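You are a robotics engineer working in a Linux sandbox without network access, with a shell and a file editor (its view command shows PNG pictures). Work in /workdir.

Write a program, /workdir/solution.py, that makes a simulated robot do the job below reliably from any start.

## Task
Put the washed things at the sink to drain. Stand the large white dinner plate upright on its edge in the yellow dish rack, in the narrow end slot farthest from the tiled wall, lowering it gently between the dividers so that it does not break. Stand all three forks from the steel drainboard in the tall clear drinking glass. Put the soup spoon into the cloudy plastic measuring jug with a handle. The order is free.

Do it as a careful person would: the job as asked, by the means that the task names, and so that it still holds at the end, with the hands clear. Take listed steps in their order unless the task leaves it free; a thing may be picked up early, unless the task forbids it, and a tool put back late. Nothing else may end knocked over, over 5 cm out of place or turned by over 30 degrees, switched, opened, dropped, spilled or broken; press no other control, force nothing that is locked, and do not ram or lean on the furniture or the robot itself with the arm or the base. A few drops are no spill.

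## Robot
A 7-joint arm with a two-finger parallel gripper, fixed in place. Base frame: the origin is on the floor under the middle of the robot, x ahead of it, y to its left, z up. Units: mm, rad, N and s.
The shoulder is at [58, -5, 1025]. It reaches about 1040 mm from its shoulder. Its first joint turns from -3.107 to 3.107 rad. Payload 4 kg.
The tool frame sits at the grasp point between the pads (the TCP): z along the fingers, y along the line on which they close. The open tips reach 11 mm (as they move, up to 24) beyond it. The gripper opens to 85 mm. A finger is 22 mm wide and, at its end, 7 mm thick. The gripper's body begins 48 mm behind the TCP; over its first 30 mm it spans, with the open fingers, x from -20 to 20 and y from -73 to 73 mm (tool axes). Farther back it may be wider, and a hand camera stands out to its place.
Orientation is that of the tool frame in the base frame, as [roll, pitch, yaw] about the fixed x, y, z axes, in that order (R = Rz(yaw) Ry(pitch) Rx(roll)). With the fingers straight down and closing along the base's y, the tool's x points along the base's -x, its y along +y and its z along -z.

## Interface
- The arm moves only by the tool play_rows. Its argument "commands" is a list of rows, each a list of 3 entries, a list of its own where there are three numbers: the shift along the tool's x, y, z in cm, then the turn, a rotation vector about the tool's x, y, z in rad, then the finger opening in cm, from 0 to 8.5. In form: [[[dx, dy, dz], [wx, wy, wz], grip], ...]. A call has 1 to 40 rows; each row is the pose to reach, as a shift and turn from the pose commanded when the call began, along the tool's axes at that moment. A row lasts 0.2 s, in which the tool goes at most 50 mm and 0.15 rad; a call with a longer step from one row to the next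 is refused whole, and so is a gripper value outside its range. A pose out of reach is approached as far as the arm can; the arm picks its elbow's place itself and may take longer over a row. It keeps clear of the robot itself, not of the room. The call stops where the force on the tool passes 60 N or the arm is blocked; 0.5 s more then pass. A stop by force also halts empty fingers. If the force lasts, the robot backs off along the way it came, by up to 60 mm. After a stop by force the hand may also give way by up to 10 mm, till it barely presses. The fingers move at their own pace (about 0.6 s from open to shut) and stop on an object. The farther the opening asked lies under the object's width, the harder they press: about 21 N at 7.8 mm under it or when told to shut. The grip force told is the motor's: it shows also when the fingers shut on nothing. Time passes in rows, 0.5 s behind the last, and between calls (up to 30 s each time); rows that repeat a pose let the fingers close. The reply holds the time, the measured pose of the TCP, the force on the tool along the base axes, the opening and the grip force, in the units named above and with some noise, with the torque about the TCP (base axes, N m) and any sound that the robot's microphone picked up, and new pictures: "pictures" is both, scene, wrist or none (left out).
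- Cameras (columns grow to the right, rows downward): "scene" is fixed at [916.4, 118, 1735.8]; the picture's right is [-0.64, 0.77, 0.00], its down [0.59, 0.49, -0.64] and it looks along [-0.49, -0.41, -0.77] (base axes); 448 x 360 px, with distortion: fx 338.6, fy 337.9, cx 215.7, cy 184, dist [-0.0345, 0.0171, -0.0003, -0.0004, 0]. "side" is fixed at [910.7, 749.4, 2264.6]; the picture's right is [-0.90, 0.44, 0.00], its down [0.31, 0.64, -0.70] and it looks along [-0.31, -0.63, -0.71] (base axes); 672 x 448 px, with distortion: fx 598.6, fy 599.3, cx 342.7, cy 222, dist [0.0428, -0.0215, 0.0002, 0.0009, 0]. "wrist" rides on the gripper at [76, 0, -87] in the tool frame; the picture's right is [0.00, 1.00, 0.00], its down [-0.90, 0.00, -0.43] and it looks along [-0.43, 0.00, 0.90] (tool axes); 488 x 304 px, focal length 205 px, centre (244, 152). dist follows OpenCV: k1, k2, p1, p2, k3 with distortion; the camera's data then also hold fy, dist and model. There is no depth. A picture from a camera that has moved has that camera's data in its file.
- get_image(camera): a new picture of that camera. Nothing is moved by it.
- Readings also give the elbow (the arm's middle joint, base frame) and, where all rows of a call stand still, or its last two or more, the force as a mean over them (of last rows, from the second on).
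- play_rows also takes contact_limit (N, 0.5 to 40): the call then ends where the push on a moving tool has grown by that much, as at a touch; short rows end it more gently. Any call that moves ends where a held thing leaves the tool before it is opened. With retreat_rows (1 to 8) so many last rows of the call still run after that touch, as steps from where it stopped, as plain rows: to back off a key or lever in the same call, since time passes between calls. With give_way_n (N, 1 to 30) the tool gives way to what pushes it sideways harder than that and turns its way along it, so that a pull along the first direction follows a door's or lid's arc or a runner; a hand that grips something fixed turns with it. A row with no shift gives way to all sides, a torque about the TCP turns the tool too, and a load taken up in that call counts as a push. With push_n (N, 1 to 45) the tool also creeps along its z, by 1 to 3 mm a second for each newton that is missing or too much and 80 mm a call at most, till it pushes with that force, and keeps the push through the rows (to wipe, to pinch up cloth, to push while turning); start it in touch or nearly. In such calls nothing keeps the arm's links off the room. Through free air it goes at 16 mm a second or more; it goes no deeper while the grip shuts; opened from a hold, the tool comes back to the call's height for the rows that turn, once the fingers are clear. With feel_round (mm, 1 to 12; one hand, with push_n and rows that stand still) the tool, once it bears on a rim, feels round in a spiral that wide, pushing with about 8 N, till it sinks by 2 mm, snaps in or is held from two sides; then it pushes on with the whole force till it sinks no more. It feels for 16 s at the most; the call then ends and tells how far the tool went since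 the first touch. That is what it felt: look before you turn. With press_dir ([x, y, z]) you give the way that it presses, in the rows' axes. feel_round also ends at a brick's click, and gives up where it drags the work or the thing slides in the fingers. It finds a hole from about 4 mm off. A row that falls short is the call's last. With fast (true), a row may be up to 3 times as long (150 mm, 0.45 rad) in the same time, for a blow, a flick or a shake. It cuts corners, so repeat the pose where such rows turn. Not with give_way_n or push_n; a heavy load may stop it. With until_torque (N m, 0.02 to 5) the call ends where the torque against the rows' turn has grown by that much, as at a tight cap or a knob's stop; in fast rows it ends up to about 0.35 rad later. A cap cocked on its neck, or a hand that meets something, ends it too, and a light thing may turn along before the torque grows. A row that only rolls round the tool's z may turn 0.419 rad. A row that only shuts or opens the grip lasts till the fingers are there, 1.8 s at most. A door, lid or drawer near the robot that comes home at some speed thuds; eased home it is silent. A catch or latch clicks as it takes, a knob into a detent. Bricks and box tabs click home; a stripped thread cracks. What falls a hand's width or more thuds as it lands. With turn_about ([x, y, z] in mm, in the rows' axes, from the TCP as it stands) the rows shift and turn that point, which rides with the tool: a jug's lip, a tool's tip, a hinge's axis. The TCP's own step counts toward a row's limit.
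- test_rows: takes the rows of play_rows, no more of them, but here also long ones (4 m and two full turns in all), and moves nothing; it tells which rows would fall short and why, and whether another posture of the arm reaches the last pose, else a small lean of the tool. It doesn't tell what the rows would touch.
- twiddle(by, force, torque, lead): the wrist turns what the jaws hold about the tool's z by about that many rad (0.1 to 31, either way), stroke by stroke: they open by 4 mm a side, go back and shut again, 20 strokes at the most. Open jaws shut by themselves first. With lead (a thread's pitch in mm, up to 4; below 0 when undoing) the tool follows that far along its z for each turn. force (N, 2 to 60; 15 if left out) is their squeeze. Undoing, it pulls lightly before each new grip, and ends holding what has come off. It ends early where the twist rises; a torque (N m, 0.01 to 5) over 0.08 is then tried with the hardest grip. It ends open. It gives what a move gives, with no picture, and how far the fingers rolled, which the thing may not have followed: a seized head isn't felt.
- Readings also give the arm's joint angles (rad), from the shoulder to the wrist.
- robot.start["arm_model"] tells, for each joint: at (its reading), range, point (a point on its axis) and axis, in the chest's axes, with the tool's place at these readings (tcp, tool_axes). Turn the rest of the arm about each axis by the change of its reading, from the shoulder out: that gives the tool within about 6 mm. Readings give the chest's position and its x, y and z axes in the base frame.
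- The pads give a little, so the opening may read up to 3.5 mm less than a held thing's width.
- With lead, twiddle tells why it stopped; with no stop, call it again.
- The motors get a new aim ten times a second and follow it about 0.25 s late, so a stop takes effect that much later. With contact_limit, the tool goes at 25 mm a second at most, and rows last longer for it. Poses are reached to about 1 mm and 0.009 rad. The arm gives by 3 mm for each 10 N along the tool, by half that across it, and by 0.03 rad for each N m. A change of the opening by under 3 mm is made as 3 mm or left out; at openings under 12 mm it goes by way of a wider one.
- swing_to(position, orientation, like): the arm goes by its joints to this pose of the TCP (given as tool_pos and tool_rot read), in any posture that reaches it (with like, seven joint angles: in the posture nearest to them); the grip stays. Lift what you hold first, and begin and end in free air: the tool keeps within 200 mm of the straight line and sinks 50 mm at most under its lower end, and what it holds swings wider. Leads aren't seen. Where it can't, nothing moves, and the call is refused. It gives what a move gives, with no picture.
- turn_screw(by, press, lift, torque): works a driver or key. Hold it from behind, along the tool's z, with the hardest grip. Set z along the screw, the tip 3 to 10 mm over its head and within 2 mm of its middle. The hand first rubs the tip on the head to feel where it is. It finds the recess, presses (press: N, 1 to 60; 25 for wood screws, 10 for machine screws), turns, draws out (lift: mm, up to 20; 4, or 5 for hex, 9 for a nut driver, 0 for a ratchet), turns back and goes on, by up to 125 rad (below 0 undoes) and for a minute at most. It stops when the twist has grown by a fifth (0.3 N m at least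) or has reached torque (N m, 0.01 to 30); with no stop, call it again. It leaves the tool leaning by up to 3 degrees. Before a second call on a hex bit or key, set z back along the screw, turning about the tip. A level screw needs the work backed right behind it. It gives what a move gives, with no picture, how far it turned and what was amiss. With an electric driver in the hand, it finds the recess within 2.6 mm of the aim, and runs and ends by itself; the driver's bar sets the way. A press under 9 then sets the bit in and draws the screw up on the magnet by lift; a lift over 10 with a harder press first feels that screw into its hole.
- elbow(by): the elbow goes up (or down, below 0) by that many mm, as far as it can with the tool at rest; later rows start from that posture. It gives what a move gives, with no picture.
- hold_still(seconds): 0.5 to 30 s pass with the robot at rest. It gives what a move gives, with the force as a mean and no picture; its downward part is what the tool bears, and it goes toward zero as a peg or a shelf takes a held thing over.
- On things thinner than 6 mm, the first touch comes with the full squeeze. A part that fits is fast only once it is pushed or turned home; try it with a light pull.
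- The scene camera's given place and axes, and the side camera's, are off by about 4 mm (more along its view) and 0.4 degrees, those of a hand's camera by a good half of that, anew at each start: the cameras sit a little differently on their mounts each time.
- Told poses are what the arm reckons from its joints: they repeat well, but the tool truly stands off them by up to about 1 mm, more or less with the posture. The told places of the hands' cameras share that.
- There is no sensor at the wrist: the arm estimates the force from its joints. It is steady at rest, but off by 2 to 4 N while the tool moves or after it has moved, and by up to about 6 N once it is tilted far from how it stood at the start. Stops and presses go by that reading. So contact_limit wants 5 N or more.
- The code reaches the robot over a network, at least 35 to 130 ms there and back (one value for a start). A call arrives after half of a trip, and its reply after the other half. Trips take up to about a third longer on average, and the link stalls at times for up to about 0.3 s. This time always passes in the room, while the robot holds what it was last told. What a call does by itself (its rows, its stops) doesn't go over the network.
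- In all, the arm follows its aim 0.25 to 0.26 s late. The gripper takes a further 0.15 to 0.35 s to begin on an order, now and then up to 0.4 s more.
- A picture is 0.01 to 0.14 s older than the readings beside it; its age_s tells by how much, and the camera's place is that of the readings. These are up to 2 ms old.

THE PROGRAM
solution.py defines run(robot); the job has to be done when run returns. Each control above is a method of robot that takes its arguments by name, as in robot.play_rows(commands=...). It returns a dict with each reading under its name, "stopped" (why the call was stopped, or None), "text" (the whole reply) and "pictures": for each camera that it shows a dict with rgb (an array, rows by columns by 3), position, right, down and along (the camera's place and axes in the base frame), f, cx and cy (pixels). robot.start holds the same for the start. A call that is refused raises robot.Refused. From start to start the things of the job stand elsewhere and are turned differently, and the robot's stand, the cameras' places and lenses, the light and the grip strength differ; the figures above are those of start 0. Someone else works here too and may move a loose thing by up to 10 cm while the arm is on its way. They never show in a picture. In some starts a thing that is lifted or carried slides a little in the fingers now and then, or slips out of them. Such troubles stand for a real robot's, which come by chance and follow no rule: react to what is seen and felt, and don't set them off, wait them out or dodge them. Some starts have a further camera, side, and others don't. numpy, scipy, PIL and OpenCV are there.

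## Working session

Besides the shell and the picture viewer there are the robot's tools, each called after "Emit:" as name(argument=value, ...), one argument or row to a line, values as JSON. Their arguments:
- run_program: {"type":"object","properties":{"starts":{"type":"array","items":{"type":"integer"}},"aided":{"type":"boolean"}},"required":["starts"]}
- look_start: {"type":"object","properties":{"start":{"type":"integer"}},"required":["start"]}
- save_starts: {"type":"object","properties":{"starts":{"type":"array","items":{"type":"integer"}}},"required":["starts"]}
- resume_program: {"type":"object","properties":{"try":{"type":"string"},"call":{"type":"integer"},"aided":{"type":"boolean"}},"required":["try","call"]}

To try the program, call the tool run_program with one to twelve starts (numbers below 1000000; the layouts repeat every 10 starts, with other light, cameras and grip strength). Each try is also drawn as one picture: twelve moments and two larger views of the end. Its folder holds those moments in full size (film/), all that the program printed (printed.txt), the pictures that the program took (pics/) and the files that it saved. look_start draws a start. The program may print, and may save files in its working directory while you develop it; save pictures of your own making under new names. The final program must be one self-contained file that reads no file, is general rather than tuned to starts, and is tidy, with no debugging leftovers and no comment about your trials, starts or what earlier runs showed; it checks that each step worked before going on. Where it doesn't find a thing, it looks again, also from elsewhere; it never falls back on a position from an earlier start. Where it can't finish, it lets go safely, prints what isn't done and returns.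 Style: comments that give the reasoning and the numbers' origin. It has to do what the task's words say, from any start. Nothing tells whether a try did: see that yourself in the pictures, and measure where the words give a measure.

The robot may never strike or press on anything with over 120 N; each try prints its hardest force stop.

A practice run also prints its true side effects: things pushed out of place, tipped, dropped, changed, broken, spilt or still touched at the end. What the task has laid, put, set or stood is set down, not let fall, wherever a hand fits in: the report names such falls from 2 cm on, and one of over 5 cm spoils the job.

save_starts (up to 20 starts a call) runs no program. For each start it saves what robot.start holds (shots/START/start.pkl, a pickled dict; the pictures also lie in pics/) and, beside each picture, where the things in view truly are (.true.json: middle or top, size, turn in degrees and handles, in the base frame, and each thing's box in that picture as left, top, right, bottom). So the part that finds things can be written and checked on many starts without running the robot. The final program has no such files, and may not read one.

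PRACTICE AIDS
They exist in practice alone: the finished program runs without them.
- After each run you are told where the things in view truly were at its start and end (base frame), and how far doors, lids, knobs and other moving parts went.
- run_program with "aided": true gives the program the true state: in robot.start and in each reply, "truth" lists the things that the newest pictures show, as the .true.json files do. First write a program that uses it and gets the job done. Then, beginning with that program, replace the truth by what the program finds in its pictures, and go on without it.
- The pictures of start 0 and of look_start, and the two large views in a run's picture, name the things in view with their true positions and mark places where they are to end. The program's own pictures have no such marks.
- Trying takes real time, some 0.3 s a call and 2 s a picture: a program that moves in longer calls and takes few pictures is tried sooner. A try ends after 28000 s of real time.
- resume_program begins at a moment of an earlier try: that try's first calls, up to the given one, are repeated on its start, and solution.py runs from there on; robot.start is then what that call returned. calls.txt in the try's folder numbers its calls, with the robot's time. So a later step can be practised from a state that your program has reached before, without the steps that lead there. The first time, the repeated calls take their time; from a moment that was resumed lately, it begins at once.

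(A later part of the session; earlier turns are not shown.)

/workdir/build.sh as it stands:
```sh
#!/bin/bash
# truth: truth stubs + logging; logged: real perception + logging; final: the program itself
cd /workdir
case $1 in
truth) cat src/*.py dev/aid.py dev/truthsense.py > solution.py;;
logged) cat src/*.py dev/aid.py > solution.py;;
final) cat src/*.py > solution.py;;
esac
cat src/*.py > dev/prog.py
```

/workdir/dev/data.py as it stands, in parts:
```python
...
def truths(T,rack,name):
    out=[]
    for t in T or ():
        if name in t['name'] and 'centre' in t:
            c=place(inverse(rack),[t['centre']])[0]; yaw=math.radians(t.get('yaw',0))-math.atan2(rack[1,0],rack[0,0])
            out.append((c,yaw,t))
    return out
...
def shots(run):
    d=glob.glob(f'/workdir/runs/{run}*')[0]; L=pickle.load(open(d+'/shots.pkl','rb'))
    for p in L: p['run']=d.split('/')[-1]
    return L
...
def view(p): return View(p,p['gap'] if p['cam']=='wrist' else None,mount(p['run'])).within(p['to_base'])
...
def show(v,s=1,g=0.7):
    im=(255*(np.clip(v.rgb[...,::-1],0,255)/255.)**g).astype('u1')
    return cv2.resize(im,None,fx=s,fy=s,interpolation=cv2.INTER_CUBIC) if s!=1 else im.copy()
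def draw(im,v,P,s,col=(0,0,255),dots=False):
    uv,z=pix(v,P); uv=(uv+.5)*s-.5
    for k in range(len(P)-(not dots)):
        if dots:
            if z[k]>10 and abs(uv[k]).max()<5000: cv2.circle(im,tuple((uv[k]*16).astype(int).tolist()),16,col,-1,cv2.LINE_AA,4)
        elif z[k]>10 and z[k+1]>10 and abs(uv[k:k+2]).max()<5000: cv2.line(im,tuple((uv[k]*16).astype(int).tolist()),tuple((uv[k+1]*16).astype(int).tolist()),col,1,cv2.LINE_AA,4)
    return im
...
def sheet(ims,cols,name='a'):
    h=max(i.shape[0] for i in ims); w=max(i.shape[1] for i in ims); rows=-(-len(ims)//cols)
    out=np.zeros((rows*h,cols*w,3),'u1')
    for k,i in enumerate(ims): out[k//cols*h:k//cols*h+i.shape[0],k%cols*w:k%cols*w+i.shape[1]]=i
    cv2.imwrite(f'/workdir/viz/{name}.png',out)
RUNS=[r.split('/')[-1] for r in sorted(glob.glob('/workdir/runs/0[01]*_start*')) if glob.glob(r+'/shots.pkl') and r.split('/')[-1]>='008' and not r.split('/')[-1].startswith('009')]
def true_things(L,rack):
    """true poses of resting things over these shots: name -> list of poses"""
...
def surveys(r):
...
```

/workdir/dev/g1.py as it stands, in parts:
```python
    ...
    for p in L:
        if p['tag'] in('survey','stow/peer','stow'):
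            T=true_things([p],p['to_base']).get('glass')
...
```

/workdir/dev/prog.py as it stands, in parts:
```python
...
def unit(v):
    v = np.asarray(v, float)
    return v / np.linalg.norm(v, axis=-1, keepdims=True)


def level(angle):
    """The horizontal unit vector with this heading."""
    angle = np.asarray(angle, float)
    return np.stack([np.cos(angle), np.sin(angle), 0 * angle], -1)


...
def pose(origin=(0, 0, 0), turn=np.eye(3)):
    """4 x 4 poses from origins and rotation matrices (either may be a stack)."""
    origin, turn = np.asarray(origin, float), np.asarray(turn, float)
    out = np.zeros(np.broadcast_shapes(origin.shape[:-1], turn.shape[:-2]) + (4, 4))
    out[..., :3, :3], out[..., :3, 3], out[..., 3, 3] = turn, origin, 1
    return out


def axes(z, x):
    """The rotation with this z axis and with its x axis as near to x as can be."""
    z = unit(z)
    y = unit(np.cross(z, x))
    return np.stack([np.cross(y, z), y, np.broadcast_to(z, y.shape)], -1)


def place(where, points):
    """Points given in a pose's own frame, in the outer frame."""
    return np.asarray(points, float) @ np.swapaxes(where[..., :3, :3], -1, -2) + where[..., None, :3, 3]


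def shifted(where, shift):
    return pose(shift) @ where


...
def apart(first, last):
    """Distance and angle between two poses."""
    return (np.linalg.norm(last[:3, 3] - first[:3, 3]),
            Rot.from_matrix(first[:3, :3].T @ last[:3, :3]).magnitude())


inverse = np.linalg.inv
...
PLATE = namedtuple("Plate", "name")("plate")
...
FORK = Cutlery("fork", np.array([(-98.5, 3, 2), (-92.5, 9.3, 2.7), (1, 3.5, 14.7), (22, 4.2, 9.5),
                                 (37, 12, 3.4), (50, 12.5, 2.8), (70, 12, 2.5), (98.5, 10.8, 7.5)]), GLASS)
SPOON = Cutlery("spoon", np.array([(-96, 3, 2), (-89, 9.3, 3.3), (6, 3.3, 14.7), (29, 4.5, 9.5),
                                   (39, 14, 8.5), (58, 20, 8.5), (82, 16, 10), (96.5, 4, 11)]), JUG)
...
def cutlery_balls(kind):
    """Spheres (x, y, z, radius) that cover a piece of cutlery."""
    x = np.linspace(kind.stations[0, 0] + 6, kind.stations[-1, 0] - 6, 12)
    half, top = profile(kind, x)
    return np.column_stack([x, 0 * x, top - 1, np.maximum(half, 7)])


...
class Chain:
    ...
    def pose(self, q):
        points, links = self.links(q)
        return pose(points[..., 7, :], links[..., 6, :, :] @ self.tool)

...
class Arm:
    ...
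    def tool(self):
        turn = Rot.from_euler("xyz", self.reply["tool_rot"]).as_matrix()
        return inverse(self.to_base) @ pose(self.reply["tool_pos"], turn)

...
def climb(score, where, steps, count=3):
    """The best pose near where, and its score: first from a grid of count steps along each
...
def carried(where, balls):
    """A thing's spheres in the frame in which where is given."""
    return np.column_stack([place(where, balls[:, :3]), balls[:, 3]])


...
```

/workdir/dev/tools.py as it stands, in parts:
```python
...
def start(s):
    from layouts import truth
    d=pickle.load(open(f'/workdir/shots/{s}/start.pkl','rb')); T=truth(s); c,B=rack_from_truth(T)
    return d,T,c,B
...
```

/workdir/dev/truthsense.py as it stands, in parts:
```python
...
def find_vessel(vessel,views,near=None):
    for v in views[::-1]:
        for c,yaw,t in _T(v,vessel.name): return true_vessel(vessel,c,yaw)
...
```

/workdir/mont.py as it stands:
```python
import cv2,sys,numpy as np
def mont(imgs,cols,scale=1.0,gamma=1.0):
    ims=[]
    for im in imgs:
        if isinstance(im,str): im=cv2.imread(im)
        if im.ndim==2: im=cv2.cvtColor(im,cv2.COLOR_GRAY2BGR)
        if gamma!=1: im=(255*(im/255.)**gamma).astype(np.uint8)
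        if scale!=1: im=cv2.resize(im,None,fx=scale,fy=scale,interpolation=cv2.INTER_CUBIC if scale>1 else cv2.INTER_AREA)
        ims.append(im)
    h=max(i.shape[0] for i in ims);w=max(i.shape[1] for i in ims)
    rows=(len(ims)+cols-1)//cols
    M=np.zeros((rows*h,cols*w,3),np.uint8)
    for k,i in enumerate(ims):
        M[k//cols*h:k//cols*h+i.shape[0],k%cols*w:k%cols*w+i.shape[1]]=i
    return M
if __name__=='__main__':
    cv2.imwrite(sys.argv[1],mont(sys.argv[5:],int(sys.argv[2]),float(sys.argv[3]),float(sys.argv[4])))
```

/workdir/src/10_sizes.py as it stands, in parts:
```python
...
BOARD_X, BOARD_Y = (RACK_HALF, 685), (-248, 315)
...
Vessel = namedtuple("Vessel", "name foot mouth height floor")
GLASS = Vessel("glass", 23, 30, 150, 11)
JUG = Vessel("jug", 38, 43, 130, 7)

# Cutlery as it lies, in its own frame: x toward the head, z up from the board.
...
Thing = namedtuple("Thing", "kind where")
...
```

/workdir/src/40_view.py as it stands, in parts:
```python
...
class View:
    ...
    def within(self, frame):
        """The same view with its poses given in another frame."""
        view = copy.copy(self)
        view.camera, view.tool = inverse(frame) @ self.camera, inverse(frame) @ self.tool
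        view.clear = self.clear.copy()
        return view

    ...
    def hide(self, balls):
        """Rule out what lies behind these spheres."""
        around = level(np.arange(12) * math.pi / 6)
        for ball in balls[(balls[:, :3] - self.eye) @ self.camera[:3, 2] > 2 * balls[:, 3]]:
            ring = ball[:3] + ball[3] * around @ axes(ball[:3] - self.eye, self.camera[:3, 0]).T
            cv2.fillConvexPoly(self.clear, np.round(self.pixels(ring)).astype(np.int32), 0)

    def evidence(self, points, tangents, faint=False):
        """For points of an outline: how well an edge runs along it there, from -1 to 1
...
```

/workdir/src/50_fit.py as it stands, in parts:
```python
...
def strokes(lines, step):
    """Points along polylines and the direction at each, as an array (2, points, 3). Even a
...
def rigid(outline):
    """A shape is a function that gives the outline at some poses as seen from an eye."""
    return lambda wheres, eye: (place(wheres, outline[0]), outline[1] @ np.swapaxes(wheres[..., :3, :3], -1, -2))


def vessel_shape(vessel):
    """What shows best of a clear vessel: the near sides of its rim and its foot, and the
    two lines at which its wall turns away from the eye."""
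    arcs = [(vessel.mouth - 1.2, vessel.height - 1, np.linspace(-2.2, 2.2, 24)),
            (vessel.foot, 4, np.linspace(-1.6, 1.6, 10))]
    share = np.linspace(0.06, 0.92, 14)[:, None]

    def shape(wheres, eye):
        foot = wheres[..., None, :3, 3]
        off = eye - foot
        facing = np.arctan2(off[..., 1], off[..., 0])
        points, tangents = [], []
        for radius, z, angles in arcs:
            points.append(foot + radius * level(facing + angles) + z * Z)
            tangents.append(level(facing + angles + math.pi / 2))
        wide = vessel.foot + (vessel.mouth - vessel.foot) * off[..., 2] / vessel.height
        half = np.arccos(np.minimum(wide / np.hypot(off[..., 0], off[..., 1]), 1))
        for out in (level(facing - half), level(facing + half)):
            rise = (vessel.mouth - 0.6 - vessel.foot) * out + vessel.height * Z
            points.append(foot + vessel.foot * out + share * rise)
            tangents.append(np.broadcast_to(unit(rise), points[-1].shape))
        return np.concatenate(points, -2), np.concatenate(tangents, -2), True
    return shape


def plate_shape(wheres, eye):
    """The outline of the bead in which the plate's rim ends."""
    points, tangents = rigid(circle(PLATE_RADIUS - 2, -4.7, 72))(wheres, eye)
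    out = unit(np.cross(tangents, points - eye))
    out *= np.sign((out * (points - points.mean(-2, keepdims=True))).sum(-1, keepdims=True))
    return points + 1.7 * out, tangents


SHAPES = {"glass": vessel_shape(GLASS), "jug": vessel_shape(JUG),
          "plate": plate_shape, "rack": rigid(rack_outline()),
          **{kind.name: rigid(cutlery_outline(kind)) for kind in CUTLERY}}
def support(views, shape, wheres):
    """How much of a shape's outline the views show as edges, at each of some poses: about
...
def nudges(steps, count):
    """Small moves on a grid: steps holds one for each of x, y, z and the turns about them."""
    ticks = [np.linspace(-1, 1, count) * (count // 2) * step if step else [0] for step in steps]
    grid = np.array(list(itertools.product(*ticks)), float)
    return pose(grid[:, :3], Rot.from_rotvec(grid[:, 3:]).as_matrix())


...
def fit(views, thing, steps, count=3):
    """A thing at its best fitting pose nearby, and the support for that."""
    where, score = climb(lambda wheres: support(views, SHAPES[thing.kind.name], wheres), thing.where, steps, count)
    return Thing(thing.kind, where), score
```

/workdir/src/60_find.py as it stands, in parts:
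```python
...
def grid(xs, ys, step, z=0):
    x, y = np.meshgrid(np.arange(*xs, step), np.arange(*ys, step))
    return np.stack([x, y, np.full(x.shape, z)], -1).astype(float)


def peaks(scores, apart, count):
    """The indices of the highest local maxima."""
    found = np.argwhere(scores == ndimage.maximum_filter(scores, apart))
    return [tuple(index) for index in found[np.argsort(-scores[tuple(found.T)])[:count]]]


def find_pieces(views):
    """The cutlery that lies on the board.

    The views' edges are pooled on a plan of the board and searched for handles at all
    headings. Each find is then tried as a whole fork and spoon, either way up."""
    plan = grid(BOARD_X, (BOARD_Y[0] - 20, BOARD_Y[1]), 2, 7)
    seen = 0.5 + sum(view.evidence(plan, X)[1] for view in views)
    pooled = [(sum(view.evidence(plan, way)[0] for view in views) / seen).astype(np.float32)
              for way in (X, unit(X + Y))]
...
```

View /workdir/viz/a.png

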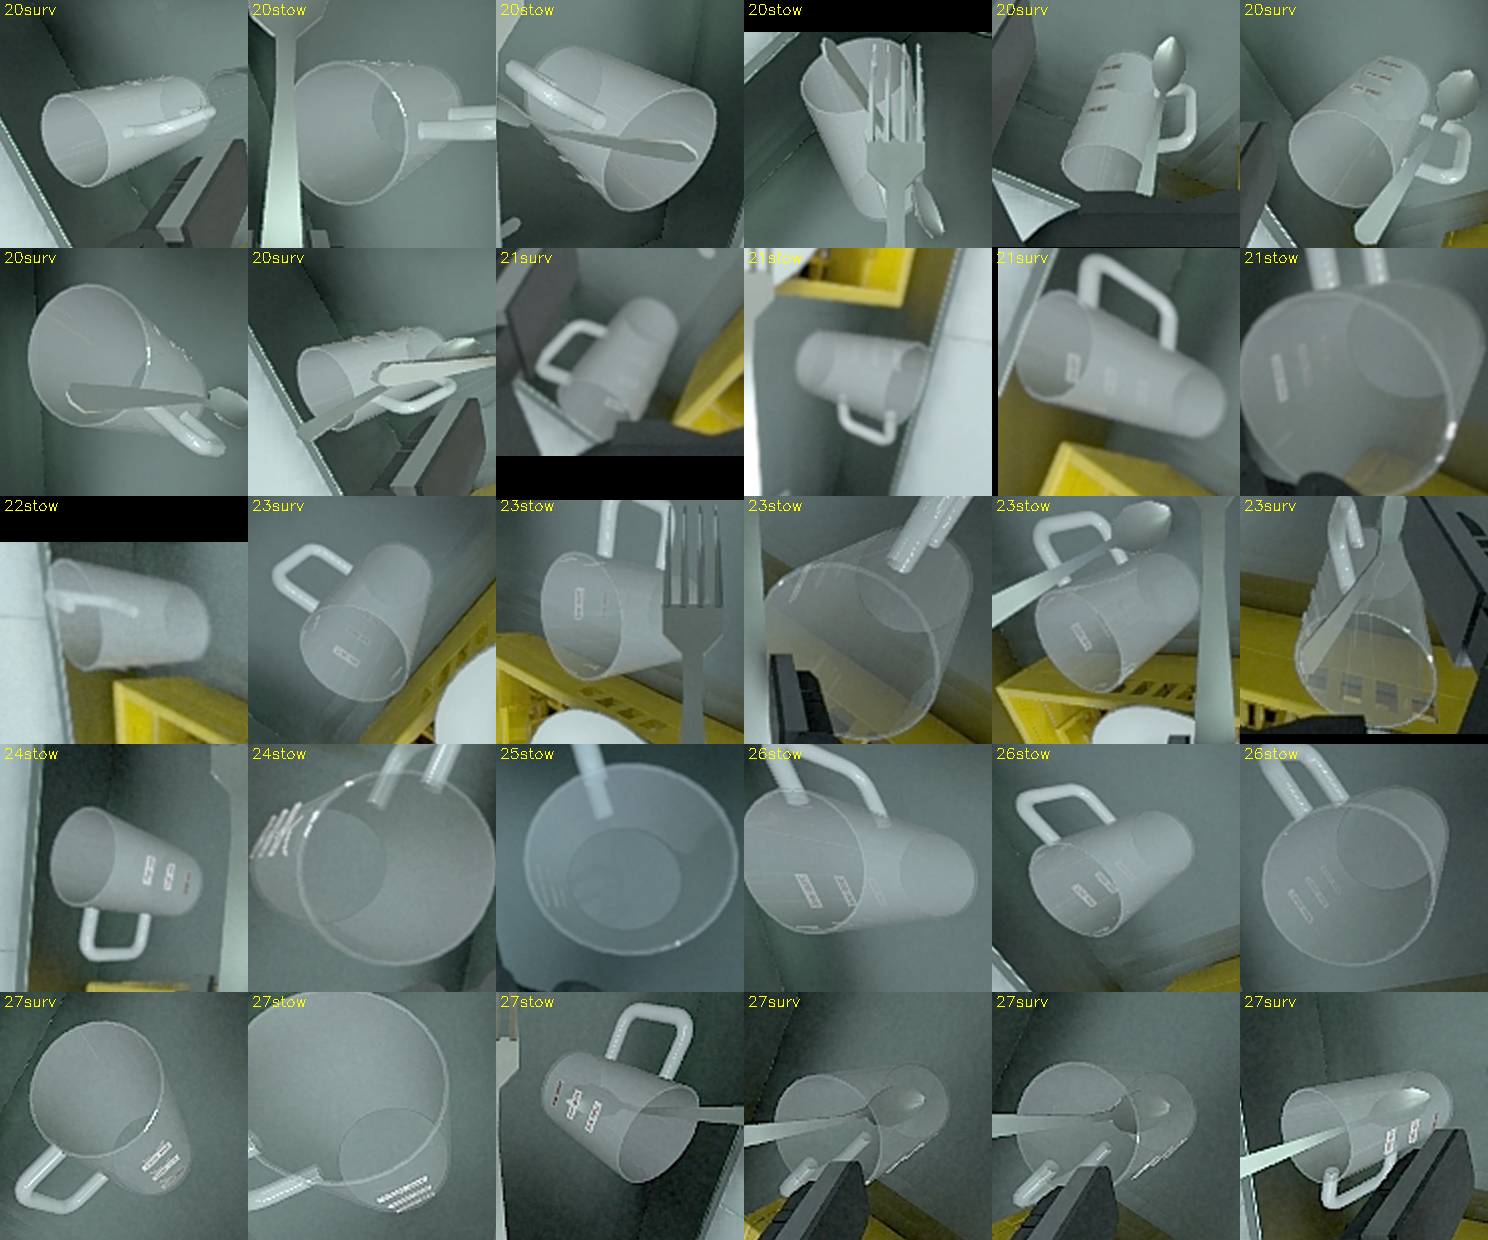

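View /workdir/viz/b.png

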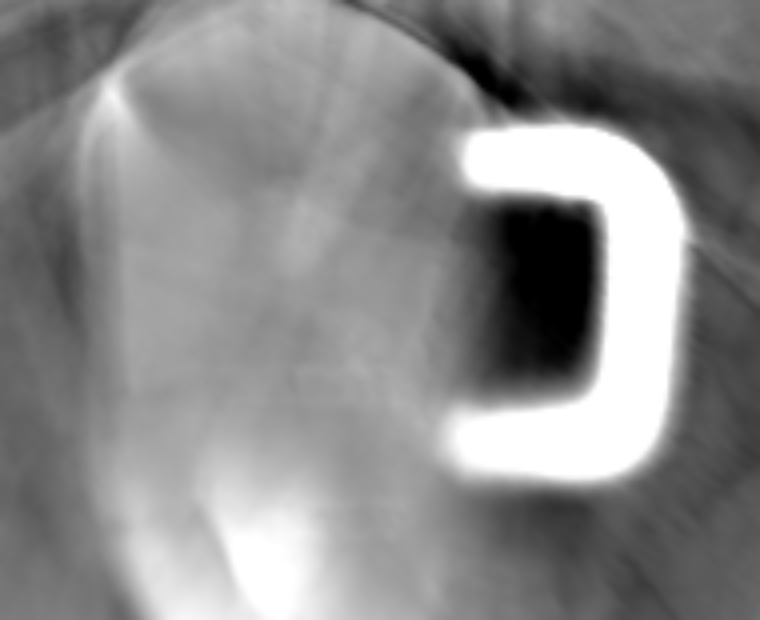

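```bash
cd /workdir
python - <<'EOF'
p='src/10_sizes.py'; s=open(p).read()
s=s.replace('''JUG = Vessel("jug", 38, 43, 130, 7)
''','''JUG = Vessel("jug", 38, 45, 131, 7)
JUG_HANDLE = [(48, 0, 110), (78, 0, 111), (91, 0, 95), (88, 0, 52), (76, 0, 40), (44, 0, 40)]   # 12 mm thick
''')
open(p,'w').write(s)
p='src/50_fit.py'; s=open(p).read()
s=s.replace("np.concatenate(tangents, -2), True\n","np.concatenate(tangents, -2), vessel is GLASS\n")
s=s.replace("(vessel.mouth - 1.2, vessel.height - 1,","(vessel.mouth - 1, vessel.height - 0.7,").replace("(vessel.foot, 4, np","(vessel.foot, 3, np").replace("vessel.mouth - 0.6 - vessel.foot","vessel.mouth - 0.5 - vessel.foot")
s=s.replace('''def plate_shape(''','''def handle_shape(wheres, eye):
    """Both sides of the jug's round handle."""
    points, tangents = rigid(strokes([JUG_HANDLE], 8))(wheres, eye)
    out = 6 * unit(np.cross(tangents, points - eye))
    return np.concatenate([points + out, points - out], -2), np.concatenate([tangents, tangents], -2)


def plate_shape(''')
open(p,'w').write(s)
p='src/60_find.py'; s=open(p).read()
s=s.replace('''def find_pieces(views):''','''def find_vessel(views, vessel):
    """A vessel at its likeliest place on the board, and its score."""
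    spots = grid((BOARD_X[0] + vessel.foot, BOARD_X[1] - vessel.foot), (BOARD_Y[0], BOARD_Y[1] - vessel.foot), 4)
    scores = support(views, SHAPES[vessel.name], pose(spots))
    return max((refit_vessel(views, Thing(vessel, pose(spots[index]))) for index in peaks(scores, 9, 3)),
               key=lambda found: found[1])


def refit_vessel(views, thing):
    """A vessel's pose within a few mm of where it is thought to be, and its score."""
    thing, score = fit(views, thing, (1.5, 1.5, 0, 0, 0, 0), 5)
    if thing.kind is JUG:
        turned = thing.where @ nudges((0, 0, 0, 0, 0, math.pi / 60), 121)
        thing = Thing(JUG, turned[np.argmax(support(views, handle_shape, turned))])
    return thing, score


def find_pieces(views):''')
open(p,'w').write(s)
EOF
./build.sh truth
cat > t.py <<'EOF'
import sys,time; sys.path.insert(0,'dev')
from data import *
for r in RUNS[int(sys.argv[1])::2]:
    for L in surveys(r)[::2][:2]:
        V=[view(p) for p in L]; T=true_things(L,L[0]['to_base']); line=f"{r} {L[0]['stowed']}"; t=time.time()
        for ves in (JUG,GLASS):
            g,s=find_vessel(V,ves)
            if ves.name in T:
                w=T[ves.name][-1]; line+=f' | {ves.name} {s:.2f} {(g.where[:2,3]-w[:2,3]).round(1)}'
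                if ves is JUG: line+=f' {math.degrees(apart(g.where,w)[1]):.0f}deg'
                else:
                    spots=grid((250,660),(-248,290),4); sc=support(V,SHAPES['glass'],pose(spots)); sc[np.linalg.norm(spots-w[:3,3],axis=-1)<20]=0
                    line+=f' true {refit_vessel(V,Thing(GLASS,w))[1]:.2f} seen {sum(v.evidence(*SHAPES["glass"](w,v.eye))[1].mean() for v in V):.1f} false {sc.max():.2f}'
            else: line+=f' | {ves.name} unseen {s:.2f}'
        print(line,f'{time.time()-t:.0f}s',flush=True)
EOF
export OMP_NUM_THREADS=1 OPENBLAS_NUM_THREADS=1; (python t.py 0 & python t.py 1; wait)
```

```text
008_start21 {'glass': 0, 'jug': 0} | jug 0.61 [ 1.7 -1.1] 0deg | glass 0.49 [ 0.5 -2.4] true 0.49 seen 3.4 false 0.24 4s
008_start20 {'glass': 0, 'jug': 0} | jug 0.63 [0.6 0.4] 1deg | glass 0.61 [0.  0.5] true 0.61 seen 3.4 false 0.23 5s
008_start21 {'glass': 3, 'jug': 1} | jug 0.57 [ 1.7 -1.2] 1deg | glass 0.44 [ 0.7 -0.4] true 0.44 seen 4.4 false 0.26 4s
008_start20 {'glass': 1, 'jug': 1} | jug 0.58 [-0.6 -3.9] 2deg | glass 0.59 [-0.2 -2.2] true 0.59 seen 4.4 false 0.18 4s
008_start23 {'glass': 0, 'jug': 0} | jug 0.50 [ 2.1 -0.7] 0deg | glass 0.33 [-0.3  0.7] true 0.33 seen 2.0 false 0.22 4s
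008_start22 {'glass': 0, 'jug': 0} | jug 0.67 [1.3 2.7] 1deg | glass 0.52 [ 3.5 -1.3] true 0.52 seen 2.7 false 0.34 4s
008_start22 {'glass': 2, 'jug': 0} | jug 0.62 [0.4 2.4] 1deg | glass 0.40 [2.6 0.1] true 0.40 seen 1.9 false 0.24 3s
008_start25 {'glass': 0, 'jug': 0} | jug 0.72 [1.2 1.5] 0deg | glass 0.55 [-0.2  1.3] true 0.55 seen 3.6 false 0.26 3s
008_start24 {'glass': 0, 'jug': 0} | jug 0.65 [0.9 0. ] 1deg | glass 0.55 [1.1 0.3] true 0.55 seen 3.6 false 0.27 4s
010_start27 {'glass': 0, 'jug': 0} | jug 0.62 [-3.1  0.8] 0deg | glass 0.60 [-0.5  0.9] true 0.60 seen 2.8 false 0.28 4s
010_start27 {'glass': 1, 'jug': 1} | jug 0.62 [-3.1  0.5] 0deg | glass 0.61 [-0.8  0.2] true 0.61 seen 4.3 false 0.25 4s
010_start26 {'glass': 0, 'jug': 0} | jug 0.70 [0.8 1.6] 0deg | glass 0.51 [-0.2  3.5] true 0.51 seen 2.5 false 0.27 4s
010_start29 {'glass': 0, 'jug': 0} | jug 0.66 [1.6 2. ] 1deg | glass 0.48 [0.3 2.3] true 0.48 seen 3.3 false 0.25 3s
010_start28 {'glass': 0, 'jug': 0} | jug 0.59 [-2.5  1.9] 0deg | glass 0.35 [179.2 -19.3] true 0.29 seen 2.2 false 0.34 4s
010_start29 {'glass': 1, 'jug': 1} | jug 0.61 [2.7 2.3] 1deg | glass 0.51 [0.9 0. ] true 0.51 seen 3.2 false 0.21 3s
010_start28 {'glass': 3, 'jug': 1} | jug 0.60 [-1.1  0.8] 0deg | glass 0.32 [-1.5  2.4] true 0.32 seen 2.8 false 0.28 3s
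010_start32 {'glass': 0, 'jug': 0} | jug 0.75 [-1.7 -1.1] 1deg | glass 0.56 [ 0.2 -1.3] true 0.56 seen 2.6 false 0.25 4s
010_start30 {'glass': 0, 'jug': 0} | jug 0.63 [-0.4 -0.4] 1deg | glass 0.60 [-1.7  0.5] true 0.60 seen 3.5 false 0.23 4s
010_start32 {'glass': 2, 'jug': 1} | jug 0.70 [-1.6 -1.2] 1deg | glass 0.51 [-1.3 -1.5] true 0.51 seen 2.7 false 0.21 4s
010_start30 {'glass': 1, 'jug': 1} | jug 0.65 [-2.8 -3. ] 1deg | glass 0.54 [-2.9 -0.4] true 0.54 seen 3.8 false 0.20 4s
010_start35 {'glass': 0, 'jug': 0} | jug 0.70 [0.1 1.3] 0deg | glass 0.53 [0.1 1.2] true 0.53 seen 3.6 false 0.25 3s
010_start35 {'glass': 1, 'jug': 1} | jug 0.69 [0.3 0.4] 0deg | glass 0.50 [0.3 0.8] true 0.50 seen 3.2 false 0.25 3s
```

```bash
cd /workdir && grep -h REFUSED runs/0*/printed.txt | cut -c1-330 | head -20; python - <<'EOF'
import pickle
s=pickle.load(open('/workdir/shots/0/start.pkl','rb')); print(s['arm_model']['range']); print([k for k in s]); print(s['pictures'].keys())
EOF
cat > t.py <<'EOF'
import sys,time; sys.path.insert(0,'dev')
from data import *
rows={}
def half(p):
    q=dict(p); q['rgb']=cv2.resize(p['rgb'],None,fx=.5,fy=.5,interpolation=cv2.INTER_AREA)
    for k in('f','cx','cy'): q[k]=p[k]/2
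    return q
for r in RUNS[int(sys.argv[1])::2]:
    L=shots(r); k=0; stage=0
    for p in L:
        if not p['tag'].startswith('stow'): continue
        if p['tag']=='stow/peer': stage=0; name='glass' if p['held'][0]=='fork' else 'jug'
        else: stage+=1
        T=true_things([p],p['to_base']).get(name)
        if not T or stage not in(3,4): continue
        w=T[0]; ves=GLASS if name=='glass' else JUG
        for mode,v in enumerate([view(p),view(half(p))]):
          if p['held']: v.hide(carried(v.tool@p['held'][1],cutlery_balls(FORK if name=='glass' else SPOON)))
          g,s=fit([v],Thing(ves,w),(1,1,0,0,0,0),9)
          rng=np.random.default_rng(0)
          false=[fit([v],Thing(ves,shifted(w,level(a)*rng.uniform(20,60))),(1,1,0,0,0,0),9)[1] for a in rng.uniform(0,6.28,5)]
          rows.setdefault((name,stage,mode),[]).append((s,np.linalg.norm(g.where[:3,3]-w[:3,3]),*false))
for k,R in sorted(rows.items()):
    R=np.array(R); print(k,len(R),'true',np.percentile(R[:,0],[0,10,25,50]).round(2),'false',np.percentile(R[:,2:],[50,90,100]).round(2),'err',np.percentile(R[:,1],[50,90,100]).round(1))
EOF
export OMP_NUM_THREADS=1 OPENBLAS_NUM_THREADS=1; (python t.py 0 >/tmp/a & python t.py 1; wait; cat /tmp/a)
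```

```text
  [46] stow REFUSED it found no way there; nothing moved
  [26] stow/peer REFUSED it found no way there; nothing moved
  [174] stow REFUSED it found no way there; nothing moved
  [191] survey REFUSED it found no way there; nothing moved
  [194] survey REFUSED it found no way there; nothing moved
  [60] stow REFUSED it found no way there; nothing moved
  [145] survey REFUSED it found no way there; nothing moved [-0.27 -0.35 -0.01  2.12  0.25  0.65 -0.77] [-0.7  -0.35  0.    2.11  0.34  0.9  -0.78]
  [186] survey REFUSED it found no way there; nothing moved [-1.53  0.    0.11  1.79 -0.45  1.05  1.01] [-1.21 -0.4   0.    2.06 -0.22  0.96  1.11]
  [212] survey REFUSED it found no way there; nothing moved [-1.32 -0.    0.04  1.7  -0.11  1.06 -0.47] [-0.61 -0.39  0.    2.11  0.38  0.94 -0.26]
  [214] survey REFUSED it found no way there; nothing moved [-1.18 -0.18  0.    1.86 -0.07  1.    0.16] [-0.99 -0.35  0.    2.03 -0.01  0.95  0.8 ]
  [215] survey REFUSED it found no way there; nothing moved [-1.18 -0.18  0.    1.86 -0.07  1.    0.16] [-1.38 -0.45 -0.4   2.1  -0.07  0.87  0.27]
  [272] survey REFUSED it found no way there; nothing moved [-1.45 -0.    0.17  1.82 -0.44  1.01  1.01] [-1.15 -0.3   0.    1.97 -0.16  1.    1.01]
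  [299] survey REFUSED it found no way there; nothing moved [-1.42 -0.08  0.01  1.78 -0.19  1.   -0.39] [-1.07 -0.42 -0.4   2.17  0.28  0.84 -0.79]
  [301] survey REFUSED it found no way there; nothing moved [-1.29 -0.24  0.04  1.95 -0.21  0.96  0.38] [-1.25 -0.39  0.    2.11 -0.26  0.91  1.17]
  [302] survey REFUSED it found no way there; nothing moved [-1.29 -0.24  0.04  1.95 -0.21  0.96  0.38] [-0.82 -0.3   0.02  2.06  0.21  0.98 -0.42]
  [303] survey REFUSED it found no way there; nothing moved [-1.29 -0.24  0.04  1.95 -0.21  0.96  0.38] [-1.06 -0.34 -0.02  1.98 -0.02  1.03 -0.02]
  [246] survey REFUSED it found no way there; nothing moved [-1.27 -0.16  0.02  1.83 -0.18  1.08  1.13] [-1.13 -0.37  0.    2.12 -0.73  0.95  1.18]
  [267] survey REFUSED it found no way there; nothing moved [-1.67  0.04  0.1   1.73 -0.49  1.09  0.57] [-1.28 -0.34  0.    2.04 -0.2   0.93  1.18]
[[-3.05433, 3.05433], [-2.19911, 2.19911], [-3.05433, 3.05433], [0.03491, 2.53073], [-3.05433, 3.05433], [-2.04204, 2.04204], [-3.05433, 3.05433]]
['stopped', 'text', 'time', 'tool_pos', 'tool_rot', 'contact_force', 'ft_torque', 'finger_gap', 'grip_force', 'joint angles', 'elbow', 'chest position', 'chest axes', 'pictures', 'arm_model']
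dict_keys(['scene', 'wrist', 'side'])
('glass', 3, 0) 11 true [0.15 0.28 0.34 0.42] false [0.12 0.18 0.31] err [3.3 4.9 6.2]
('glass', 3, 1) 11 true [0.14 0.19 0.38 0.43] false [0.12 0.19 0.35] err [2.5 4.7 5.2]
('glass', 4, 0) 11 true [0.15 0.27 0.36 0.41] false [0.12 0.2  0.26] err [3.5 4.5 4.9]
('glass', 4, 1) 11 true [0.15 0.22 0.33 0.42] false [0.11 0.19 0.26] err [2.2 4.1 4.2]
('jug', 3, 0) 5 true [0.33 0.33 0.33 0.39] false [0.07 0.1  0.24] err [2.2 2.9 3. ]
('jug', 3, 1) 5 true [0.32 0.33 0.35 0.37] false [0.06 0.15 0.28] err [2.9 3.5 3.8]
('jug', 4, 0) 5 true [0.33 0.35 0.39 0.52] false [0.12 0.21 0.29] err [2.5 3.1 3.1]
('jug', 4, 1) 5 true [0.31 0.34 0.38 0.5 ] false [0.15 0.23 0.31] err [2.4 3.2 3.5]
('glass', 3, 0) 17 true [0.15 0.23 0.24 0.38] false [0.11 0.18 0.28] err [2.9 4.8 5.6]
('glass', 3, 1) 17 true [0.18 0.2  0.22 0.39] false [0.12 0.23 0.34] err [3.2 5.4 6.4]
('glass', 4, 0) 17 true [0.23 0.26 0.29 0.36] false [0.12 0.2  0.33] err [3.1 4.8 5.3]
('glass', 4, 1) 17 true [0.17 0.23 0.29 0.4 ] false [0.11 0.23 0.37] err [3.  4.6 6.4]
('jug', 3, 0) 6 true [0.45 0.46 0.47 0.48] false [0.05 0.1  0.21] err [2.2 3.2 3.6]
('jug', 3, 1) 6 true [0.44 0.45 0.47 0.5 ] false [0.02 0.09 0.24] err [2.7 3.7 3.8]
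('jug', 4, 0) 6 true [0.44 0.46 0.47 0.5 ] false [0.05 0.11 0.13] err [2.2 2.9 3.4]
('jug', 4, 1) 6 true [0.48 0.49 0.51 0.52] false [0.06 0.11 0.16] err [2.3 3.1 3.5]
```

```bash
cd /workdir && cat > t.py <<'EOF'
import sys,time; sys.path.insert(0,'dev')
from data import *
def refit2(view, thing, ry):
    view = view.within(view.tool)
    pads = pose(12 * Z)
    own = inverse(pads) @ thing.where
    def score(wheres):
        slide = ((wheres[..., :3, 3] - pads[:3, 3]) ** 2).sum(-1)
        return support([view], SHAPES[thing.kind.name], wheres @ own) - 0.003 * slide
    where, best = climb(score, pads, (1.2, .6, 1.2, 0.012, ry, 0.012*(ry>0)), 7)
    return Thing(thing.kind, where @ own), best,where
ims=[]
for r in RUNS:
    L=shots(r)
    for p in [p for p in L if p['held'] and p['held'][0]=='plate'][1:3]:
        v=view(p); c,yaw,tt=truths(p['truth'],p['to_base'],'plate')[0]
        g,s,w=refit2(v,Thing(PLATE,p['held'][1]),0); a=v.tool@g.where; b=v.tool@p['held'][1]
        print(r[-2:],p['call'],round(s,2),'err',(place(a,[-14*Z])[0]-c).round(1),'nominal',(place(b,[-14*Z])[0]-c).round(1),'tilt',round(math.degrees(math.acos(a[2,2])),1),round(math.degrees(math.acos(b[2,2])),1),'true',tt['tilt'],(w[:3,3]-12*Z).round(1))
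    if len(ims)<6 and p:
        P=[p for p in L if p['tag'].startswith('rack_plate')]
        for p in P[-4:-1:1][::2]+P[-1:]:
            v=view(p); im=show(v,1)
            if p['held']: draw(im,v,plate_shape(v.tool@p['held'][1],v.eye)[0],1,dots=True)
            ims.append(im)
sheet(ims,3)
EOF
python t.py
```

```text
20 358 0.29 err [ 2.2 -4.5  1.4] nominal [ 3.1 -5.6  1.4] tilt 90.9 89.8 true 90 [-0.9  0.7 -0.4]
20 360 0.29 err [ 0.8 -1.8  1.3] nominal [ 2.7 -4.9  1.8] tilt 91.6 89.8 true 90 [-1.9  0.4  0.4]
22 277 0.61 err [ 2.  -0.3  0.9] nominal [ 2.4 -3.1 -0.5] tilt 90.4 89.7 true 90 [-0.3 -1.9 -0.5]
22 279 0.61 err [ 1.9 -0.2  1.3] nominal [ 2.5 -2.8 -0.4] tilt 90.8 90.1 true 91 [-0.6 -2.  -0.9]
24 183 0.55 err [ 1.6 -1.   0.6] nominal [ 1.5 -3.8 -1.2] tilt 90.5 89.8 true 90 [ 0.1 -2.2 -0.9]
24 185 0.54 err [ 2.1 -0.5  0.4] nominal [ 2.1 -3.3 -1.3] tilt 90.5 89.8 true 90 [ 0.  -2.2 -0.8]
26 175 0.31 err [ 5.  -3.3  0.3] nominal [ 4.1 -2.4 -0.3] tilt 89.1 89.8 true 89 [ 0.9 -0.5 -0.4]
26 177 0.32 err [ 7.  -3.9 -1.4] nominal [ 4.4 -2.8 -0. ] tilt 89.8 89.8 true 89 [2.6 1.6 0.7]
27 348 0.28 err [ 5.2 -4.3 -0.5] nominal [ 4.1 -3.3 -0.7] tilt 89.3 89.9 true 89 [ 1.1 -0.2 -0.1]
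27 350 0.27 err [ 5.8 -4.4 -0.5] nominal [ 3.7 -2.8 -0. ] tilt 89.6 89.9 true 89 [ 2.1  1.3 -0.1]
28 233 0.32 err [ 3.6 -3.6  0.1] nominal [ 3.  -2.1 -1.1] tilt 88.6 89.8 true 89 [ 0.5 -1.1 -0.7]
28 235 0.29 err [ 3.8 -4.1 -1.5] nominal [ 3.3 -1.8 -1. ] tilt 89.2 89.8 true 89 [ 0.5  1.2 -0.1]
29 309 0.32 err [ 5.5 -4.1 -2.9] nominal [ 4.  -2.6 -0.4] tilt 89.6 90.2 true 90 [1.5 1.6 2. ]
29 311 0.32 err [ 6.9 -3.  -2.9] nominal [ 3.9 -1.7 -0.8] tilt 89.8 90.1 true 89 [2.9 1.6 1.6]
30 355 0.26 err [ 0.9 -7.6  6.2] nominal [ 3.  -5.8  5.5] tilt 89.2 89.9 true 89 [-2.1  0.1 -0.8]
30 357 0.29 err [ 4.2 -7.1  4.7] nominal [ 3.2 -6.   5. ] tilt 89.1 89.9 true 89 [ 1.  -0.1  0.4]
32 365 0.31 err [ 4.9 -4.5  1.4] nominal [ 4.8 -2.3  0.1] tilt 88.4 89.7 true 89 [ 0.1 -0.7 -1. ]
32 367 0.33 err [ 6.  -4.2 -1.6] nominal [ 4.4 -1.9 -0.2] tilt 89.0 89.7 true 89 [1.6 1.6 0.7]
35 298 0.33 err [ 6.3 -4.2 -2.8] nominal [ 4.2 -2.6  0.5] tilt 88.9 89.8 true 89 [2.  1.5 2.9]
35 300 0.35 err [ 6.9 -3.6 -3.1] nominal [ 4.2 -2.  -0.2] tilt 88.8 89.7 true 89 [2.6 1.4 2.6]
```

View /workdir/viz/a.png

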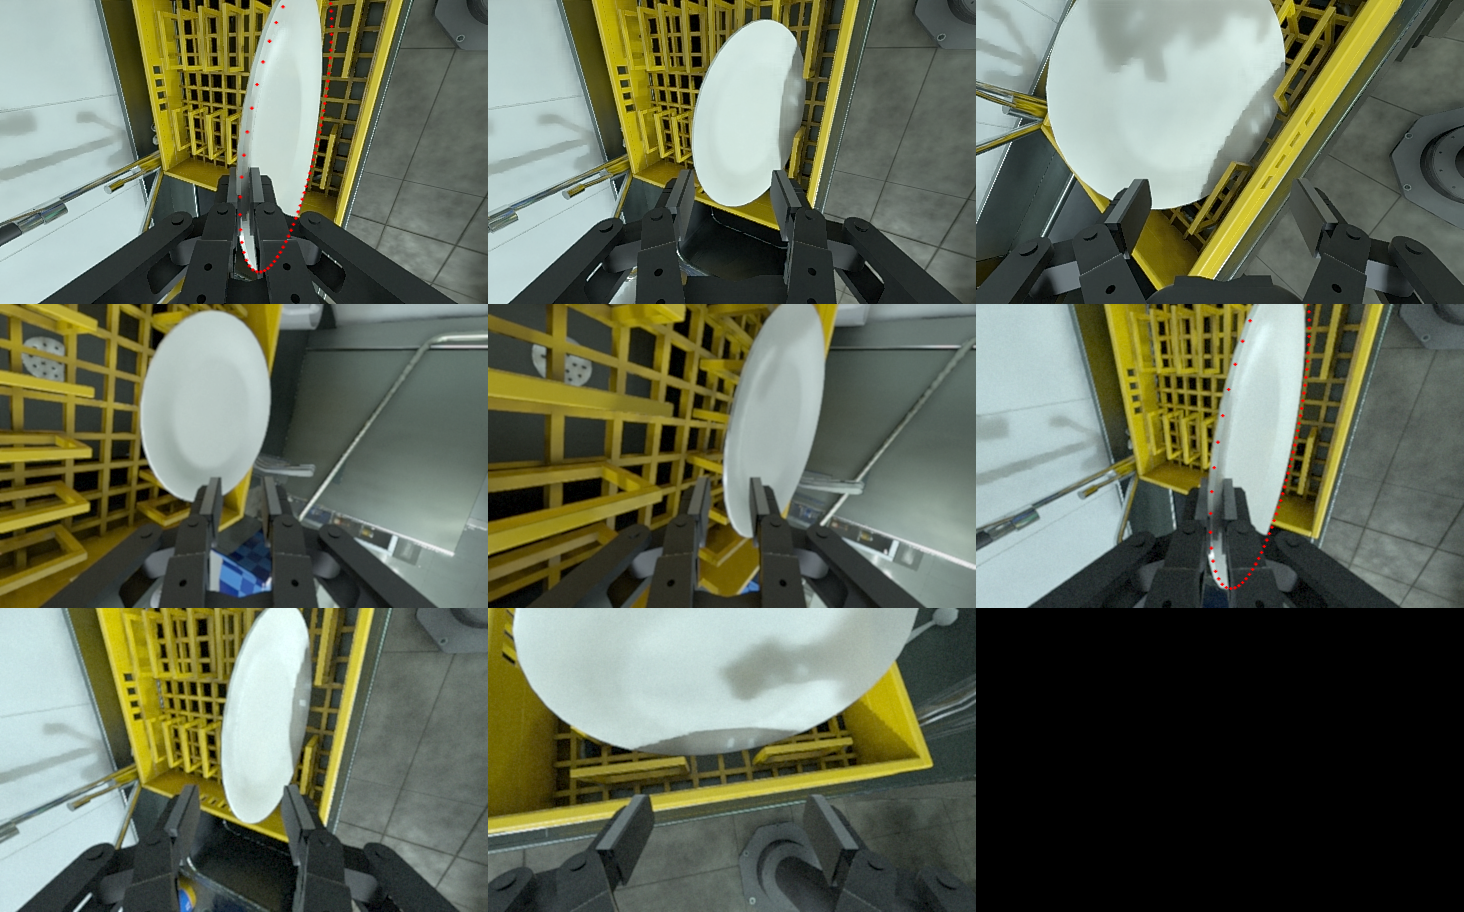

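```bash
cd /workdir && cat > t.py <<'EOF'
import sys,time; sys.path.insert(0,'dev')
from data import *
def refit2(view, thing):
    view = view.within(view.tool)
    pads = pose(12 * Z,thing.where[:3,:3]@axes(Z,(inverse(thing.where)[:3,:3]@X)))
    own = inverse(pads) @ thing.where
    def score(wheres):
        slide = ((wheres[..., :3, 3] - pads[:3, 3]) ** 2).sum(-1)
        return support([view], SHAPES[thing.kind.name], wheres @ own) - 0.003 * slide
    where, best = climb(score, pads, (0,0,0, 0.01, 0.012, 0.03), 15)
    where, best = climb(score, where, (0,1.5,.8, 0.005, 0.006, 0.015), 5)
    return Thing(thing.kind, where @ own), best,where
for r in RUNS:
    L=shots(r)
    for p in [p for p in L if p['held'] and p['held'][0]=='plate'][0:3]:
        v=view(p); c,yaw,tt=truths(p['truth'],p['to_base'],'plate')[0]
        g,s,w=refit2(v,Thing(PLATE,p['held'][1])); a=v.tool@g.where; b=v.tool@p['held'][1]
        print(r[-2:],p['call'],round(s,2),'err',(place(a,[-14*Z])[0]-c).round(1),'nominal',(place(b,[-14*Z])[0]-c).round(1),'tilt',round(math.degrees(math.acos(a[2,2])),1),round(math.degrees(math.acos(b[2,2])),1),'true',tt['tilt'],(w[:3,3]-12*Z).round(1),'nx',round(math.degrees(a[0,2]),1))
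    P=[p for p in L if p['tag'].startswith('rack_plate') and not p['held']][3:]
    for p in P:
        v=view(p); T=truths(p['truth'],p['to_base'],'plate')
        if not T: continue
        c,yaw,tt=T[0]
        w=pose((0,-160,136),axes(-Y+.12*Z,X))
        t=time.time(); g,s=fit([v],Thing(PLATE,w),(6,3,4,.035,.03,0),9)
        print('      standing',round(s,2),(place(g.where,[-14*Z])[0]-c).round(1),c.round(),round(math.degrees(math.acos(g.where[2,2])),1),tt['tilt'],round(time.time()-t,1))
EOF
python t.py
```

```text
20 355 0.51 err [-4.5 10.8 -2.6] nominal [1.7 1.3 2.5] tilt 8.2 5.5 true 7 [ 0.2 -0.1  2. ] nx 3.4
20 358 0.56 err [15.5 -1.6  1.1] nominal [ 3.1 -5.6  1.4] tilt 91.6 89.8 true 90 [0.1 0.5 1. ] nx 3.7
20 360 0.55 err [16.3 -0.9  2.4] nominal [ 2.7 -4.9  1.8] tilt 91.4 89.8 true 90 [0.  0.1 0.4] nx 3.8
      standing 0.65 [-0.1  0.5 -0.7] [ -14. -134.  129.] 75.1 75 2.8
      standing 0.55 [ 2.3 -0.7 -0. ] [ -14. -134.  129.] 75.1 75 1.9
22 274 0.59 err [1.4 5.1 0.4] nominal [1.9 1.9 4.6] tilt 7.1 5.7 true 7 [ 0.1 -0.5  2.5] nx 4.8
22 277 0.57 err [ 7.2 -1.  -1.9] nominal [ 2.4 -3.1 -0.5] tilt 91.1 89.7 true 90 [0.1 1.  1.2] nx 0.8
22 279 0.58 err [ 7.6  0.1 -2.4] nominal [ 2.5 -2.8 -0.4] tilt 90.9 90.1 true 91 [ 0.1 -0.3  2.5] nx 0.6
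      standing 0.7 [ 1.4 -0.1  0.4] [  -0. -144.  136.] 87.2 87 2.6
      standing 0.61 [ 0.  -1.7 -4.2] [  -0. -144.  136.] 88.8 87 2.2
24 180 0.51 err [-11.9  14.8  -0.9] nominal [1.2 0.7 2.9] tilt 8.0 5.8 true 7 [-0.  -0.3 -0. ] nx 3.8
24 183 0.56 err [13.3 -1.4 -1.2] nominal [ 1.5 -3.8 -1.2] tilt 91.1 89.8 true 90 [0.1 0.4 0.6] nx 1.5
24 185 0.57 err [15.4 -1.2 -0.4] nominal [ 2.1 -3.3 -1.3] tilt 91.1 89.8 true 90 [ 0.   0.4 -0.2] nx 1.7
      standing 0.65 [0.5 0.2 0.4] [   5. -134.  129.] 74.2 74 2.0
      standing 0.56 [ 2.4 -1.5  0.2] [   5. -134.  129.] 75.2 74 2.2
26 172 0.6 err [0.3 0.3 0.3] nominal [-2.7  3.7  4.7] tilt 6.0 5.2 true 6 [ 0.2 -2.7  1.6] nx 5.6
26 175 0.54 err [21.4 -1.2 -0.7] nominal [ 4.1 -2.4 -0.3] tilt 90.5 89.8 true 89 [0.3 0.5 1.8] nx -1.6
26 177 0.56 err [30.9 -4.2  3.9] nominal [ 4.4 -2.8 -0. ] tilt 90.6 89.8 true 89 [-0.2  1.2 -1.1] nx -2.4
      standing 0.64 [-0.3  1.3  0.1] [   8. -137.  125.] 76.7 77 2.0
      standing 0.58 [-1.   1.  -3.9] [   8. -137.  125.] 76.7 77 1.9
27 345 0.58 err [ 0.5 -0.6 -0.6] nominal [-2.7  2.9  3.1] tilt 5.7 5.0 true 5 [ 0.2 -2.4  1.6] nx 5.3
27 348 0.56 err [18.1 -3.2  0.2] nominal [ 4.1 -3.3 -0.7] tilt 90.1 89.9 true 89 [ 0.  -0.2  0.3] nx -2.8
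27 350 0.58 err [20.2 -3.   0.8] nominal [ 3.7 -2.8 -0. ] tilt 90.1 89.9 true 89 [0.1 0.  0.6] nx -2.8
      standing 0.65 [-1.2  0.5  0.2] [  10. -137.  125.] 76.7 77 2.3
      standing 0.52 [-0.8 -0.9  0.8] [  10. -137.  125.] 77.3 77 1.6
28 230 0.52 err [-14.7  14.7   2.3] nominal [-2.4  2.8  3.3] tilt 5.6 5.0 true 5 [0.1 0.5 1. ] nx 4.6
28 233 0.54 err [23.9 -3.1  1.1] nominal [ 3.  -2.1 -1.1] tilt 89.7 89.8 true 89 [-0.   0.1 -0. ] nx -2.1
28 235 0.57 err [25.9 -2.9  1.8] nominal [ 3.3 -1.8 -1. ] tilt 89.5 89.8 true 89 [-0.1 -0.4 -0.1] nx -2.0
      standing 0.63 [-1.8 -0.7  0.7] [   9. -137.  125.] 76.3 77 1.9
      standing 0.51 [ 1.9 -1.   3.1] [   9. -137.  125.] 76.2 77 1.8
29 306 0.52 err [-9.6 12.1  1.6] nominal [-1.7  3.5  3.7] tilt 6.1 4.7 true 5 [0.2 0.6 1.2] nx 5.3
29 309 0.53 err [-8.5 -0.9  0. ] nominal [ 4.  -2.6 -0.4] tilt 90.6 90.2 true 90 [-0.   0.1  0.3] nx -4.0
29 311 0.56 err [20.3 -1.3  0.6] nominal [ 3.9 -1.7 -0.8] tilt 90.2 90.1 true 89 [ 0.1 -1.1  0.6] nx -2.9
      standing 0.64 [-0.2  0.7  1.9] [  11. -137.  125.] 76.9 77 2.0
      standing 0.56 [ 0.1 -0.6  0.8] [  11. -137.  125.] 77.5 77 2.2
30 352 0.48 err [-14.4   9.8   3.5] nominal [-5.3  0.8  6.5] tilt 6.8 5.1 true 6 [0.1 0.4 1. ] nx 5.8
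30 355 0.56 err [21.8 -4.6  6.7] nominal [ 3.  -5.8  5.5] tilt 90.8 89.9 true 89 [ 0.1 -0.2  0.7] nx -2.5
30 357 0.55 err [23.7 -5.1  6.6] nominal [ 3.2 -6.   5. ] tilt 90.6 89.9 true 89 [ 0.1 -0.3  0.5] nx -2.3
      standing 0.63 [-0.3 -0.6  0.8] [   6. -137.  125.] 76.9 77 2.2
      standing 0.55 [-0.5 -0.8 -0.7] [   6. -137.  125.] 77.8 77 2.0
32 362 0.57 err [-1.7  0.1  1.3] nominal [-3.3  3.3  4.2] tilt 5.2 5.0 true 5 [ 0.2 -2.4  0.4] nx 4.5
32 365 0.55 err [22.6 -4.7  1.5] nominal [ 4.8 -2.3  0.1] tilt 89.5 89.7 true 89 [ 0.   1.2 -0.4] nx -2.3
32 367 0.58 err [22.1 -3.4  1.1] nominal [ 4.4 -1.9 -0.2] tilt 89.3 89.7 true 89 [0.  0.2 0.1] nx -2.0
      standing 0.64 [-1.8 -0.9  0.1] [   8. -137.  125.] 76.4 77 1.9
      standing 0.61 [-1.2 -1.  -0.8] [   8. -137.  125.] 76.6 77 1.7
35 295 0.53 err [-15.1  14.4   2.7] nominal [-2.6  3.4  4.4] tilt 6.1 5.1 true 5 [0.1 0.4 0.3] nx 4.8
35 298 0.54 err [16.9 -4.1  0.1] nominal [ 4.2 -2.6  0.5] tilt 89.7 89.8 true 89 [0.1 1.2 0.7] nx -2.5
35 300 0.56 err [24.3 -3.2  0.9] nominal [ 4.2 -2.  -0.2] tilt 89.4 89.7 true 89 [0.2 0.5 0.7] nx -1.7
      standing 0.63 [-1.  -0.8  1.2] [   8. -137.  125.] 76.6 77 2.4
      standing 0.59 [-1.7 -0.7 -4.2] [   8. -137.  125.] 76.6 77 1.6
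```

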